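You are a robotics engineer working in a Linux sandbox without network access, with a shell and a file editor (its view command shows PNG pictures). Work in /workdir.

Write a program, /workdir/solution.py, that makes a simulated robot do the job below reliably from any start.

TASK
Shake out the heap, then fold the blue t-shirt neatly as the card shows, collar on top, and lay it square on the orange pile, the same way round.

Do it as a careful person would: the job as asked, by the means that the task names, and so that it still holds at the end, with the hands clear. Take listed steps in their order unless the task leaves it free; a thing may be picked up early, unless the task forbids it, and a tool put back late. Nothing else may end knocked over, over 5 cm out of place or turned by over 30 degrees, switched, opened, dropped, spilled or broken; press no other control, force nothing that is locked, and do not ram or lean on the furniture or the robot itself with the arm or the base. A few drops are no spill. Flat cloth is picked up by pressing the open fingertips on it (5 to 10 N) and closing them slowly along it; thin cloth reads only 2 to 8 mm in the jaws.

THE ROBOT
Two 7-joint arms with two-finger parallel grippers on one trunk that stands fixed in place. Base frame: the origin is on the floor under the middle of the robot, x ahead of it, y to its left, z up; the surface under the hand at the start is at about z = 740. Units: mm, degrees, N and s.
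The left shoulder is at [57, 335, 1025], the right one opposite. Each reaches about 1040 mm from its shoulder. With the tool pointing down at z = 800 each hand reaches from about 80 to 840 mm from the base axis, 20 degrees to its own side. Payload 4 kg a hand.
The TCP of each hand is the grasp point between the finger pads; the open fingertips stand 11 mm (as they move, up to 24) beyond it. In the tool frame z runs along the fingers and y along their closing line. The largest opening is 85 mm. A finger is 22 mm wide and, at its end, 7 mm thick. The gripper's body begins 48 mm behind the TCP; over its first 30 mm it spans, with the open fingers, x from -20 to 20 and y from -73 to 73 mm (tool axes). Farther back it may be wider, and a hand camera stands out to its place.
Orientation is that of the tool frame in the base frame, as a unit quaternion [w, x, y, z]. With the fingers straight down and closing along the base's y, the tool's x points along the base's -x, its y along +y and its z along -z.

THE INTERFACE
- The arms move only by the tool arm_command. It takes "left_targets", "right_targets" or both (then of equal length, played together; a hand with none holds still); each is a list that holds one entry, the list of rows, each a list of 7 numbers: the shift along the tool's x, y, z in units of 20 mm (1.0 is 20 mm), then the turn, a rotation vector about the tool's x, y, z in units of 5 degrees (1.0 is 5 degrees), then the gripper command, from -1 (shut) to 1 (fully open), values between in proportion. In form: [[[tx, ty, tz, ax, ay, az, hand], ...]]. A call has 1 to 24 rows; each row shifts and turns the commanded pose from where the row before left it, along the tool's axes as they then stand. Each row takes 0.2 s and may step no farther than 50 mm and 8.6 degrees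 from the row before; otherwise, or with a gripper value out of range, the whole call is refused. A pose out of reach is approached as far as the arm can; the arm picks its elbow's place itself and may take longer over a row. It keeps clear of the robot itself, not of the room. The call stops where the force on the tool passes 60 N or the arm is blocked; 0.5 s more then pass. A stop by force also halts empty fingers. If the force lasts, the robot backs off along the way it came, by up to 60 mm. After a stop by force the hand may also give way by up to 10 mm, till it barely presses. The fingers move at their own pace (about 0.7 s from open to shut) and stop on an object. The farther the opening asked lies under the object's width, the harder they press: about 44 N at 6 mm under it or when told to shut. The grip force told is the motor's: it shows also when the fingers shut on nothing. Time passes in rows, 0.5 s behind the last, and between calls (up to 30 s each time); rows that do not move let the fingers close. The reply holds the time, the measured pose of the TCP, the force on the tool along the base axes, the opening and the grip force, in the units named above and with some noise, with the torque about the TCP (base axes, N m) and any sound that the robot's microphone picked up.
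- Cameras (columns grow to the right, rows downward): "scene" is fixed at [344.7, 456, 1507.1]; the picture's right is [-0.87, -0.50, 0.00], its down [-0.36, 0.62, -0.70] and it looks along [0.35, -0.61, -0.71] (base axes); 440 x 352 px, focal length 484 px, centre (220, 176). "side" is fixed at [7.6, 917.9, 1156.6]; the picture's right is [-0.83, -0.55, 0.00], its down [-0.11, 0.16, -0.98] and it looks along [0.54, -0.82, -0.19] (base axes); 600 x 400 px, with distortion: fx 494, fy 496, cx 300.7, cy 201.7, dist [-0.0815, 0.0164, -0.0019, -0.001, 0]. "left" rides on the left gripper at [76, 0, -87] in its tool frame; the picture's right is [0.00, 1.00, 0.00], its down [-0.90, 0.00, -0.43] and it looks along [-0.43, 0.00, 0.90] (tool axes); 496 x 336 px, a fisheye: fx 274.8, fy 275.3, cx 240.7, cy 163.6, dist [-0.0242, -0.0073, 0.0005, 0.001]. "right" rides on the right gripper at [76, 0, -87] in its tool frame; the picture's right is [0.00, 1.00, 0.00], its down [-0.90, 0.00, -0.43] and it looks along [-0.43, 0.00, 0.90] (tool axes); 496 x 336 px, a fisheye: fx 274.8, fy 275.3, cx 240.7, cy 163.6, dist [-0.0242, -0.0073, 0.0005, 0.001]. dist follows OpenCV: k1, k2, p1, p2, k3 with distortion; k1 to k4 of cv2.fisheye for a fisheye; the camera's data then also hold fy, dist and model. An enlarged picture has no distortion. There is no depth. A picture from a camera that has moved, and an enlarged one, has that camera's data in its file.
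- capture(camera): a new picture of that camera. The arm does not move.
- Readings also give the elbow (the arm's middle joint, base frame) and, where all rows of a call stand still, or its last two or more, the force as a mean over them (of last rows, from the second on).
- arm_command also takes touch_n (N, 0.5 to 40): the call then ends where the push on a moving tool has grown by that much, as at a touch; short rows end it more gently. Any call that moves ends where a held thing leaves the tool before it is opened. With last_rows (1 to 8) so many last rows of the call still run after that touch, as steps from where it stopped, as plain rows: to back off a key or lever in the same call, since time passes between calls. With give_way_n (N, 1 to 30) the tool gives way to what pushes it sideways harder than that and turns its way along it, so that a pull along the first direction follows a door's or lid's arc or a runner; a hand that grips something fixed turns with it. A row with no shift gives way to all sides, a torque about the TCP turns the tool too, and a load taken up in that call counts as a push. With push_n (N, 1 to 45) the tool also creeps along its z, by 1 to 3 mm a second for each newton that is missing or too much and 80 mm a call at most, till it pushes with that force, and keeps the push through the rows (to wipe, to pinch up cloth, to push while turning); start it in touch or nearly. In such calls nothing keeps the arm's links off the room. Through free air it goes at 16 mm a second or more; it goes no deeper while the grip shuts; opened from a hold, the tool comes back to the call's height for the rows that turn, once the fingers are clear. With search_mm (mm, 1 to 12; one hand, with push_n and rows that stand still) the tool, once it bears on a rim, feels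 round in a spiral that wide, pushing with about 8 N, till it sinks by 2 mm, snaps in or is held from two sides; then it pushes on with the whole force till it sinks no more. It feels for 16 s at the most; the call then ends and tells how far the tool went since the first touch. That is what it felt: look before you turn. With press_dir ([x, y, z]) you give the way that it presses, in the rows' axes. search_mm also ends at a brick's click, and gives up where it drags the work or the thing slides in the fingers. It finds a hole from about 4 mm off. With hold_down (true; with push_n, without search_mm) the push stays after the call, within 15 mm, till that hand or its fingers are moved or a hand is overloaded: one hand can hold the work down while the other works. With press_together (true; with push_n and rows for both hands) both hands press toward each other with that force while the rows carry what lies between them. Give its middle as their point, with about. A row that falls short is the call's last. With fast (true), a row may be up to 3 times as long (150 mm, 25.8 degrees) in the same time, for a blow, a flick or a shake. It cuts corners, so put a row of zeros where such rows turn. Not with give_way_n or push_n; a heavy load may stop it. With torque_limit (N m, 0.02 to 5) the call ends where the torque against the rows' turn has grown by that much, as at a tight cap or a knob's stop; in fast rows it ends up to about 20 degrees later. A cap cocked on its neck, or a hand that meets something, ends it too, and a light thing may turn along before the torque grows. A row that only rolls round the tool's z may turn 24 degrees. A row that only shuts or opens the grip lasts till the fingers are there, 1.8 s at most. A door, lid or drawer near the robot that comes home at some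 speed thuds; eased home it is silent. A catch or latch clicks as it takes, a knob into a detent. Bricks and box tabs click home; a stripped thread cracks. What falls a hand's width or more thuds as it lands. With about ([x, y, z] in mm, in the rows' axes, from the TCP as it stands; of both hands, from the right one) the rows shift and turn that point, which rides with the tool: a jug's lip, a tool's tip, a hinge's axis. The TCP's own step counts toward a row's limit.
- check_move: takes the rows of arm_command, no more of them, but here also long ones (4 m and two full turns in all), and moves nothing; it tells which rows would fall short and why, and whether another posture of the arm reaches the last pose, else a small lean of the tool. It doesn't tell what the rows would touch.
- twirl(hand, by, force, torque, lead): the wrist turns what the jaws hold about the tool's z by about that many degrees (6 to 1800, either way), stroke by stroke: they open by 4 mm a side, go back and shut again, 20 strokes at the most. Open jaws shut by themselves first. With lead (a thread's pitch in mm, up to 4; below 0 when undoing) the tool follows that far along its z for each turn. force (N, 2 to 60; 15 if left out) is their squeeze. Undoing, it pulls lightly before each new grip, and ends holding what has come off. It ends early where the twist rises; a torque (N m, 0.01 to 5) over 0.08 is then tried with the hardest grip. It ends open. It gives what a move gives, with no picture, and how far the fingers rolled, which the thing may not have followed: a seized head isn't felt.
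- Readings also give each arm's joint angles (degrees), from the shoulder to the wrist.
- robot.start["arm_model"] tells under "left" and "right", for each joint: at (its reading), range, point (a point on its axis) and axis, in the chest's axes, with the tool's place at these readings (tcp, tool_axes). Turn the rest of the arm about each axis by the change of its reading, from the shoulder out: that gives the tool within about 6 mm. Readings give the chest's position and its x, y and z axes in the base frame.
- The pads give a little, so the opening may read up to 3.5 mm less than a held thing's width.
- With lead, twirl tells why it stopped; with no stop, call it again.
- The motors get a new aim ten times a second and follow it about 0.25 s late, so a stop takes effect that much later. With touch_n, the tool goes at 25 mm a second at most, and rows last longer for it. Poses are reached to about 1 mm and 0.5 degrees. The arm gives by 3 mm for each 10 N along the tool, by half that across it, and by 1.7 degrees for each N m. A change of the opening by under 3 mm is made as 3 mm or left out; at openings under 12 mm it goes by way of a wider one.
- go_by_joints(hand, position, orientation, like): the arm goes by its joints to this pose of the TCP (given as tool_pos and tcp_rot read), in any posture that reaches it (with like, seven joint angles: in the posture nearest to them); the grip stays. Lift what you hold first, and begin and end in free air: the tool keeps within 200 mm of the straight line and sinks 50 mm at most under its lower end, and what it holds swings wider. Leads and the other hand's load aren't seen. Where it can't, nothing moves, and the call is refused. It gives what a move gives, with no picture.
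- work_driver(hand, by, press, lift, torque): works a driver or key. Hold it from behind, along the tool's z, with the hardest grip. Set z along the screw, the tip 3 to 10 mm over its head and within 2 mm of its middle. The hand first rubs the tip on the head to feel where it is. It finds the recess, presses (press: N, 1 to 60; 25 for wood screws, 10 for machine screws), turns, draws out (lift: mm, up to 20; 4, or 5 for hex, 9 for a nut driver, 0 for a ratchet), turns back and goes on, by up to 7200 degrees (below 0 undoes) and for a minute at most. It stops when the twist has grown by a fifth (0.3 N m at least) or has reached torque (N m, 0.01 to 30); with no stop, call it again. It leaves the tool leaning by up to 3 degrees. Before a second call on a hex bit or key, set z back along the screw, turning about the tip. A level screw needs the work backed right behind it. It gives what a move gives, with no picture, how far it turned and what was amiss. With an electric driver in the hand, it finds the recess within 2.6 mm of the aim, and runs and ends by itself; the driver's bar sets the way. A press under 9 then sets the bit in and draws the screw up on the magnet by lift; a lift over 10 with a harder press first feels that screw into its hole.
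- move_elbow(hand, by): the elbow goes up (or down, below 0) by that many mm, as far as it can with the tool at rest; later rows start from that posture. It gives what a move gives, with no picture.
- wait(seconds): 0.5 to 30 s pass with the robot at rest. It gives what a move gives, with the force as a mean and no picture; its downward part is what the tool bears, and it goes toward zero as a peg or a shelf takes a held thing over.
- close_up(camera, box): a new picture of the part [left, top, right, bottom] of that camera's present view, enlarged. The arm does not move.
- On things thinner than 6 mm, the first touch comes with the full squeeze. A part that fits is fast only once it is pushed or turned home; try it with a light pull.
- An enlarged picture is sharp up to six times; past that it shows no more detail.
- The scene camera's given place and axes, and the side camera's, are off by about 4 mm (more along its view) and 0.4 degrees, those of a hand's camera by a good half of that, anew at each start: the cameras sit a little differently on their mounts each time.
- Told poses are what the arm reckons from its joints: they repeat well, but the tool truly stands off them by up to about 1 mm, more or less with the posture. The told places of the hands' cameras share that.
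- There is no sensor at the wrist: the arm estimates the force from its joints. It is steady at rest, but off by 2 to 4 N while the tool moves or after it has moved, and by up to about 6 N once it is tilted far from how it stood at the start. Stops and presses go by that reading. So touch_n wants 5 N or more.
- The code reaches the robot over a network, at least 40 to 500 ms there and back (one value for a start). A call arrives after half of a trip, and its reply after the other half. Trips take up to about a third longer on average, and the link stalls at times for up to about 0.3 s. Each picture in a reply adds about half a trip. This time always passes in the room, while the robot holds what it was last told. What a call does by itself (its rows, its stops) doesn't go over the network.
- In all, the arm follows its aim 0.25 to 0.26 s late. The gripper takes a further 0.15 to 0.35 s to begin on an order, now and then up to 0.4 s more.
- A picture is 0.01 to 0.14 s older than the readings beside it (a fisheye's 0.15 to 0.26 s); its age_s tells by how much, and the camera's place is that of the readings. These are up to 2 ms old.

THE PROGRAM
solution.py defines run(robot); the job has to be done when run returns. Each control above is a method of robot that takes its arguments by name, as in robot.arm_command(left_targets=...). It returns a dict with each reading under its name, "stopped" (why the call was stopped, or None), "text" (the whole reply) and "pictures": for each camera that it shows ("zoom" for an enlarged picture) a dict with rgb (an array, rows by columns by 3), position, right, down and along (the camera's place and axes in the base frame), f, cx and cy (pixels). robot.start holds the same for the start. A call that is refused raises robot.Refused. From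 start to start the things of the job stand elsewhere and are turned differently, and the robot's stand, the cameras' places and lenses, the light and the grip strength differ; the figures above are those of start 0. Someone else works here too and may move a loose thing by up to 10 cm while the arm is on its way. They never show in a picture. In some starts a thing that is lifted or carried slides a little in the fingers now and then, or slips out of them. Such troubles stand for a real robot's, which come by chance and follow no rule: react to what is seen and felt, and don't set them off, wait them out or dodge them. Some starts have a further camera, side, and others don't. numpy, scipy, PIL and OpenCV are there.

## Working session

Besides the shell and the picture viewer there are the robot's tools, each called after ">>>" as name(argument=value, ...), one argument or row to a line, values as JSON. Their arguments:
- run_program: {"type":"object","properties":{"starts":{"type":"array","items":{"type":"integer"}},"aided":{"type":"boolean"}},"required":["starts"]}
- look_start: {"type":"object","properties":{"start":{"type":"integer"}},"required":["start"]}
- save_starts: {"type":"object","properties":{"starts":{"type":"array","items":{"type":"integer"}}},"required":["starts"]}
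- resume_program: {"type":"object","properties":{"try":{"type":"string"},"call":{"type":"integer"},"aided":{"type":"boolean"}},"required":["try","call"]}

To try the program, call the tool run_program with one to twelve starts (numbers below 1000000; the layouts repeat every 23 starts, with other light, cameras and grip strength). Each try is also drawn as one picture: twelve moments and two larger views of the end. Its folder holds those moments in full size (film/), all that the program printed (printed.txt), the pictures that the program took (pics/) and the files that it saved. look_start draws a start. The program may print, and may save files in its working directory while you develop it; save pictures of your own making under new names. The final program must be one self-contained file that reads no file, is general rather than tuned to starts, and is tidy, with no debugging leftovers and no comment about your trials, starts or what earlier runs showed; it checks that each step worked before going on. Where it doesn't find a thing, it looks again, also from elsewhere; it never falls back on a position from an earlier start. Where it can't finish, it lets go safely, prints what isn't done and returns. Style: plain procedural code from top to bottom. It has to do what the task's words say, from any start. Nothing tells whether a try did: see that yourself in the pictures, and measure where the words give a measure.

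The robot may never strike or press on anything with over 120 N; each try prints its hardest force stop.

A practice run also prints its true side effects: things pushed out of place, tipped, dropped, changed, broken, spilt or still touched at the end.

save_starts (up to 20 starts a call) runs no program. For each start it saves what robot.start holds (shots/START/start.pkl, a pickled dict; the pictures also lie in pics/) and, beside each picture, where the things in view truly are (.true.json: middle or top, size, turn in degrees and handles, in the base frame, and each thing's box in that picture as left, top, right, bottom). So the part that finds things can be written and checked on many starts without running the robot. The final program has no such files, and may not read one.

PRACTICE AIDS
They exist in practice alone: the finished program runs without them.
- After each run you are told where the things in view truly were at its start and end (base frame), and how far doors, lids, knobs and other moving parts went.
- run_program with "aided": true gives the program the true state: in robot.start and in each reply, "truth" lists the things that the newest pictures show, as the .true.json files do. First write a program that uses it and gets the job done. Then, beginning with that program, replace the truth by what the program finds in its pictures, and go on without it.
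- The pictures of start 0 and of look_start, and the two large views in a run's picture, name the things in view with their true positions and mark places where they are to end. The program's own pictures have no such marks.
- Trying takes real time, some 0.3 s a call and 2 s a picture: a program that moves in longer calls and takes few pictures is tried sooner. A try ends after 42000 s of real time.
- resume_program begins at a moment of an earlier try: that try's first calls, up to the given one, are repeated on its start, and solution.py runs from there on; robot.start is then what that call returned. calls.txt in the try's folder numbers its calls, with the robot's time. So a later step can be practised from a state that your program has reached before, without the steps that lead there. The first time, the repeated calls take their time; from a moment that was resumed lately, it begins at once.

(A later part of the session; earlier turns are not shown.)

View /tmp/a.png

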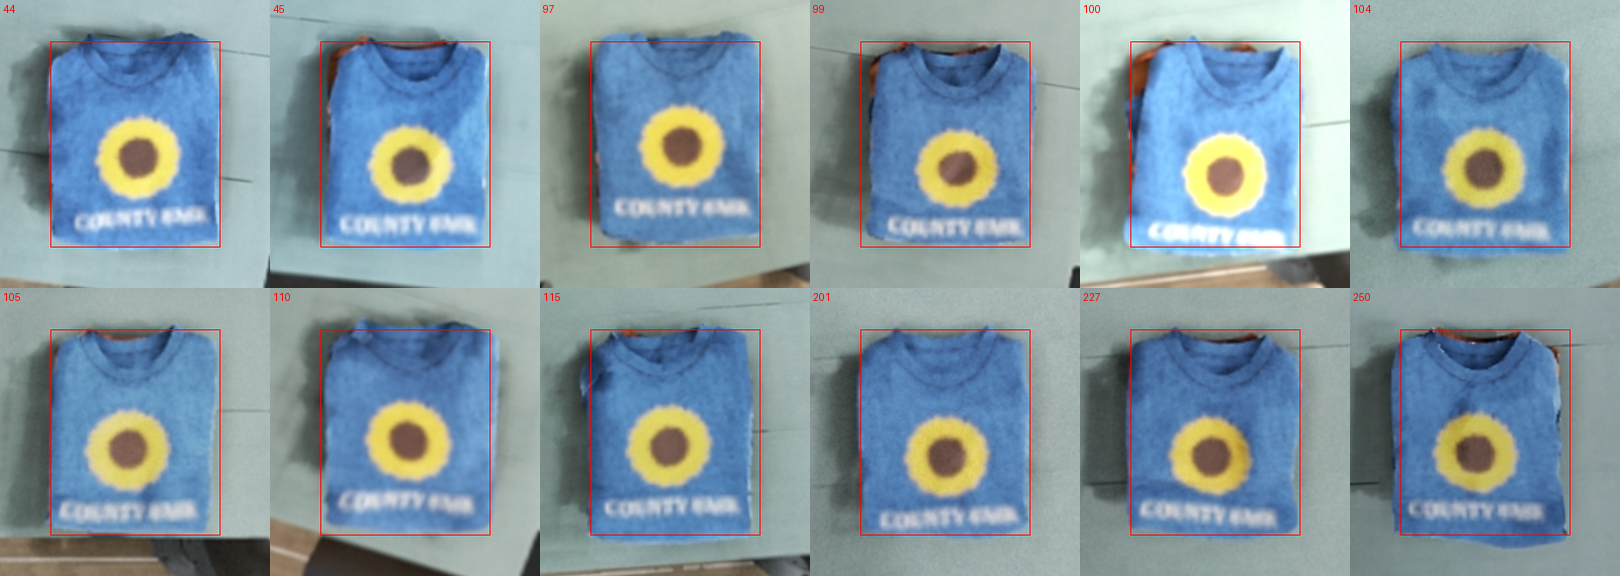

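View /workdir/runs/029_start100/film.png

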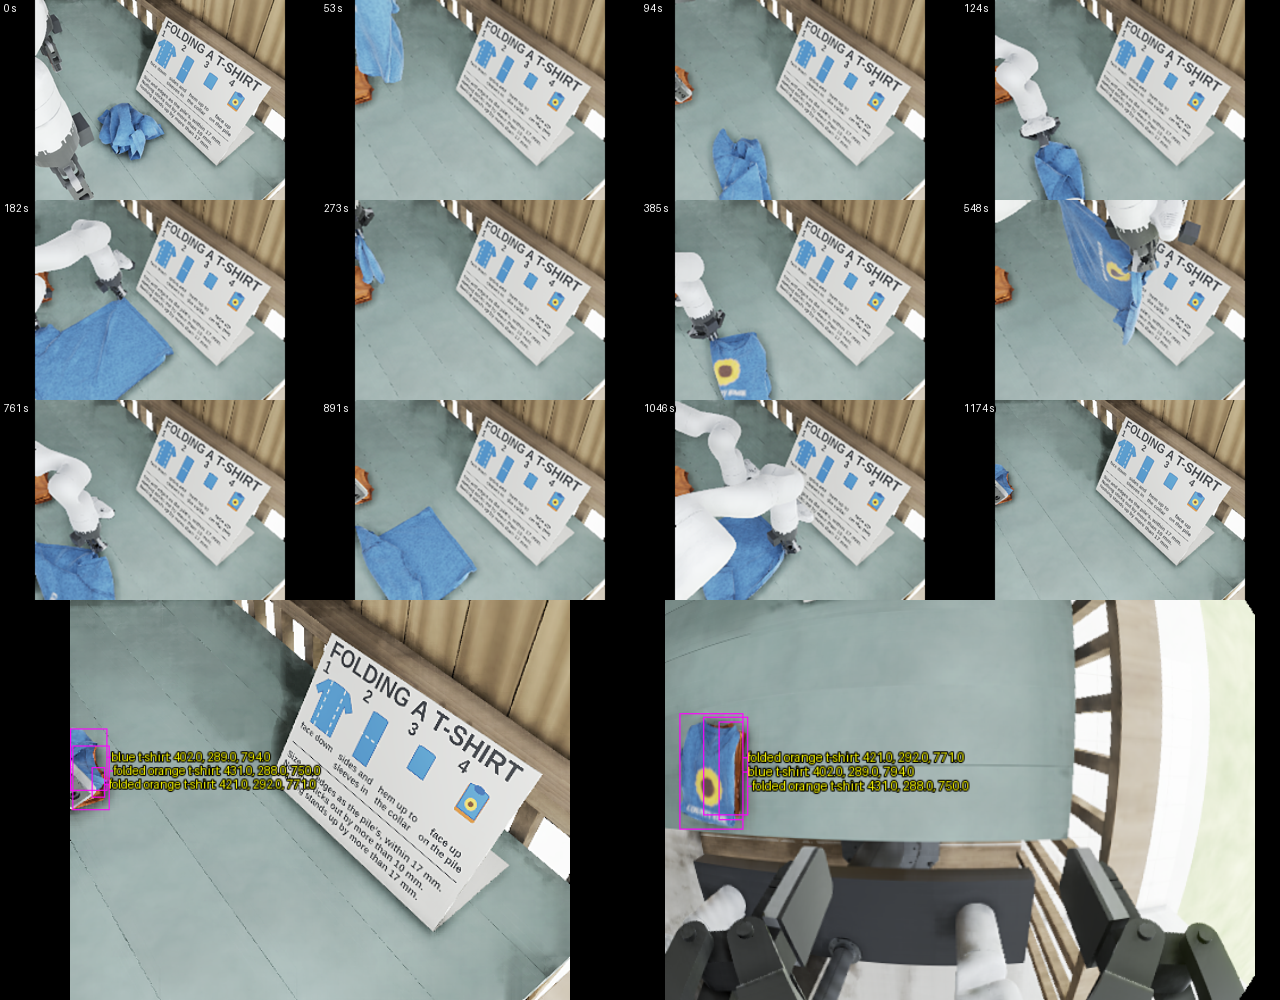

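View /workdir/runs/029_start250/film.png

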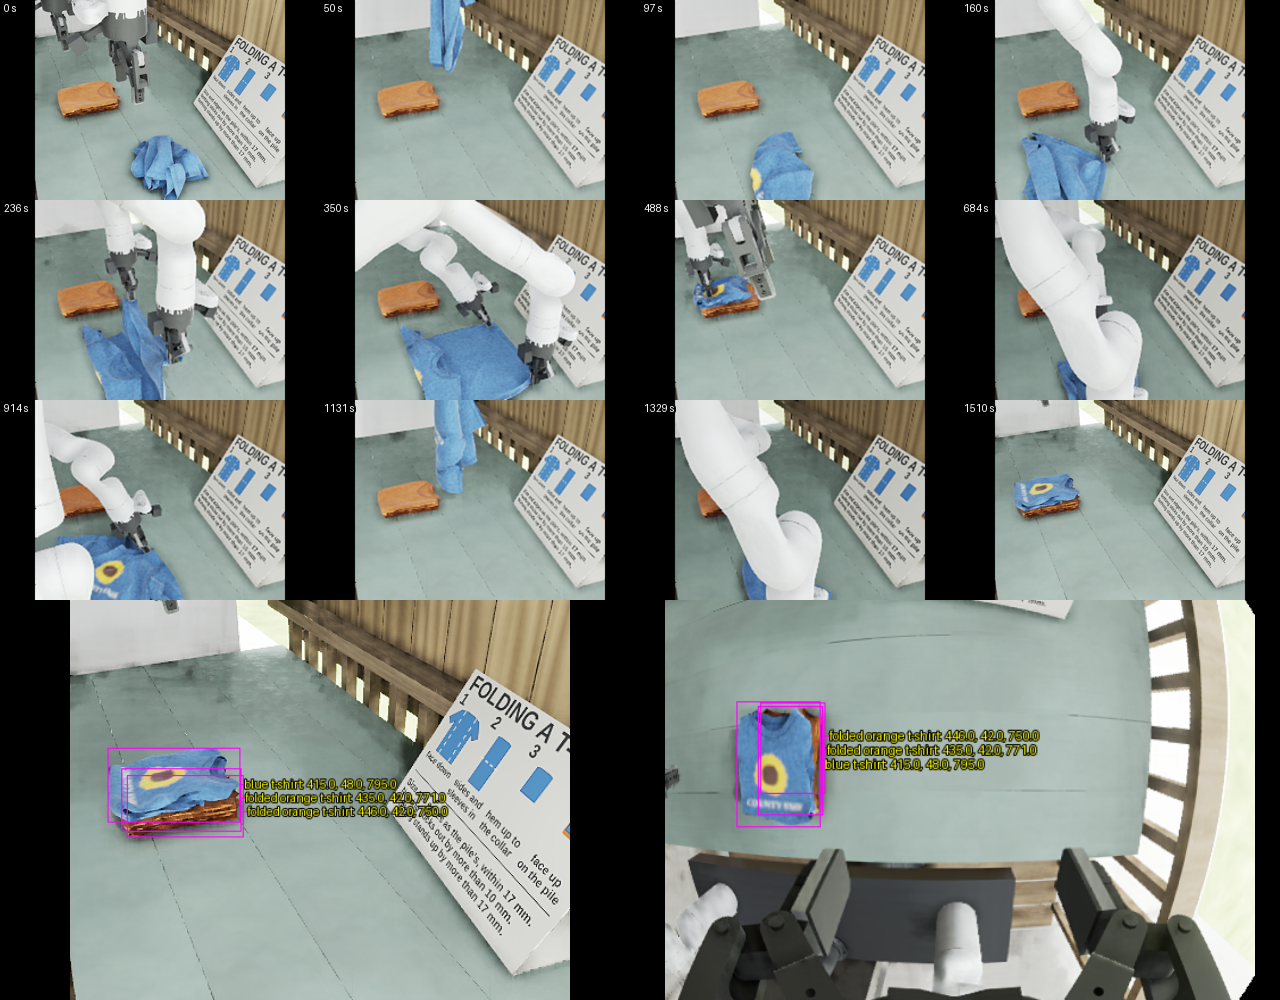

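```bash
cd /workdir/runs; for d in 029_start*; do echo "$d $(awk '{print $4}' $d/calls.txt | sort | uniq -c | tr -s ' \n' ' ') | $(grep -ciE 'stop|left the tool|thud' $d/calls.txt)"; done; grep -vE "s (capture|arm_command|go_by_joints)$" 029_start*/calls.txt | head -20; ls 029_start250/pics | head -8; ls 029_start250/pics | wc -l
```

```text
029_start100  261 arm_command 106 capture 6 go_by_joints  | 0
029_start104  64 arm_command 26 capture 3 go_by_joints  | 0
029_start105  69 arm_command 28 capture 3 go_by_joints  | 0
029_start110  108 arm_command 44 capture 3 go_by_joints  | 0
029_start115  85 arm_command 35 capture 3 go_by_joints  | 0
029_start201  70 arm_command 28 capture 3 go_by_joints  | 0
029_start227  209 arm_command 82 capture 5 go_by_joints  | 0
029_start250  338 arm_command 129 capture 9 go_by_joints  | 0
029_start44  65 arm_command 26 capture 3 go_by_joints  | 0
029_start45  71 arm_command 28 capture 3 go_by_joints  | 0
029_start97  85 arm_command 35 capture 3 go_by_joints  | 0
029_start99  103 arm_command 42 capture 4 go_by_joints  | 0
000_left.json
000_left.png
000_right.json
000_right.png
000_scene.json
000_scene.png
000_side.json
000_side.png
266
```

View /workdir/runs/029_start227/film.png

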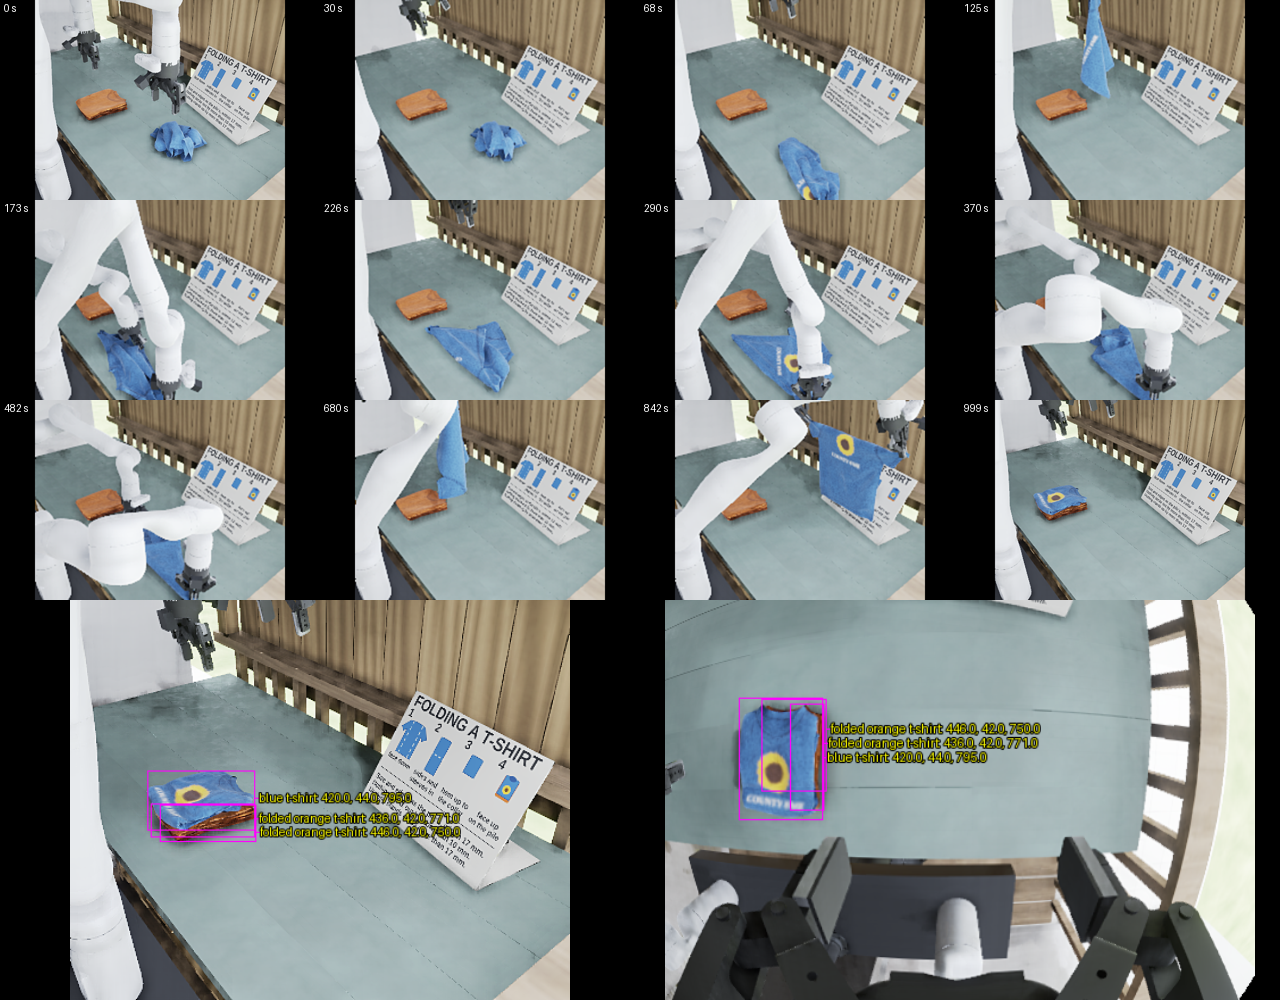

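```bash
cd /workdir; python3 - <<'EOF'
import ast,re,json,glob,os
src=open('solution.py').read(); t=ast.parse(src)
names=[n.id for n in ast.walk(t) if isinstance(n,ast.Name) and isinstance(n.ctx,ast.Load)]
print('unused:',[n.name for n in t.body if isinstance(n,ast.FunctionDef) and n.name not in names])
print('imports:',[ast.unparse(n) for n in t.body if isinstance(n,(ast.Import,ast.ImportFrom))])
print('leftovers:',re.findall(r'#D|truth|open\(|imwrite|imread|pickle',src), 'prints:',src.count('print('))
EOF
cmp solution.py runs/029_start250/solution.py && echo "solution.py is the file that was run"; tail -12 solution.py
```

```text
unused: ['run']
imports: ['import cv2', 'import numpy as np', 'from scipy.spatial.transform import Rotation']
leftovers: [] prints: 1
solution.py is the file that was run


def run(robot):
    S.update(robot=robot, aim={}, opening={h: 85 for h in HANDS}, middle=0.0, misses=0, knocks=0, lost=False)
    note(robot.start)
    try:
        undone = do_job()
    except (robot.Refused, ValueError) as trouble:
        undone = [f'the shirt is not stacked, as a move was refused or a picture made no sense ({trouble})']
    put_down()
    go_look([h for h in HANDS if tip(h)[2] < 1000])
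    print('Not done: ' + '; '.join(undone) + '.' if undone else 'The shirt is folded and lies on the pile.')
```

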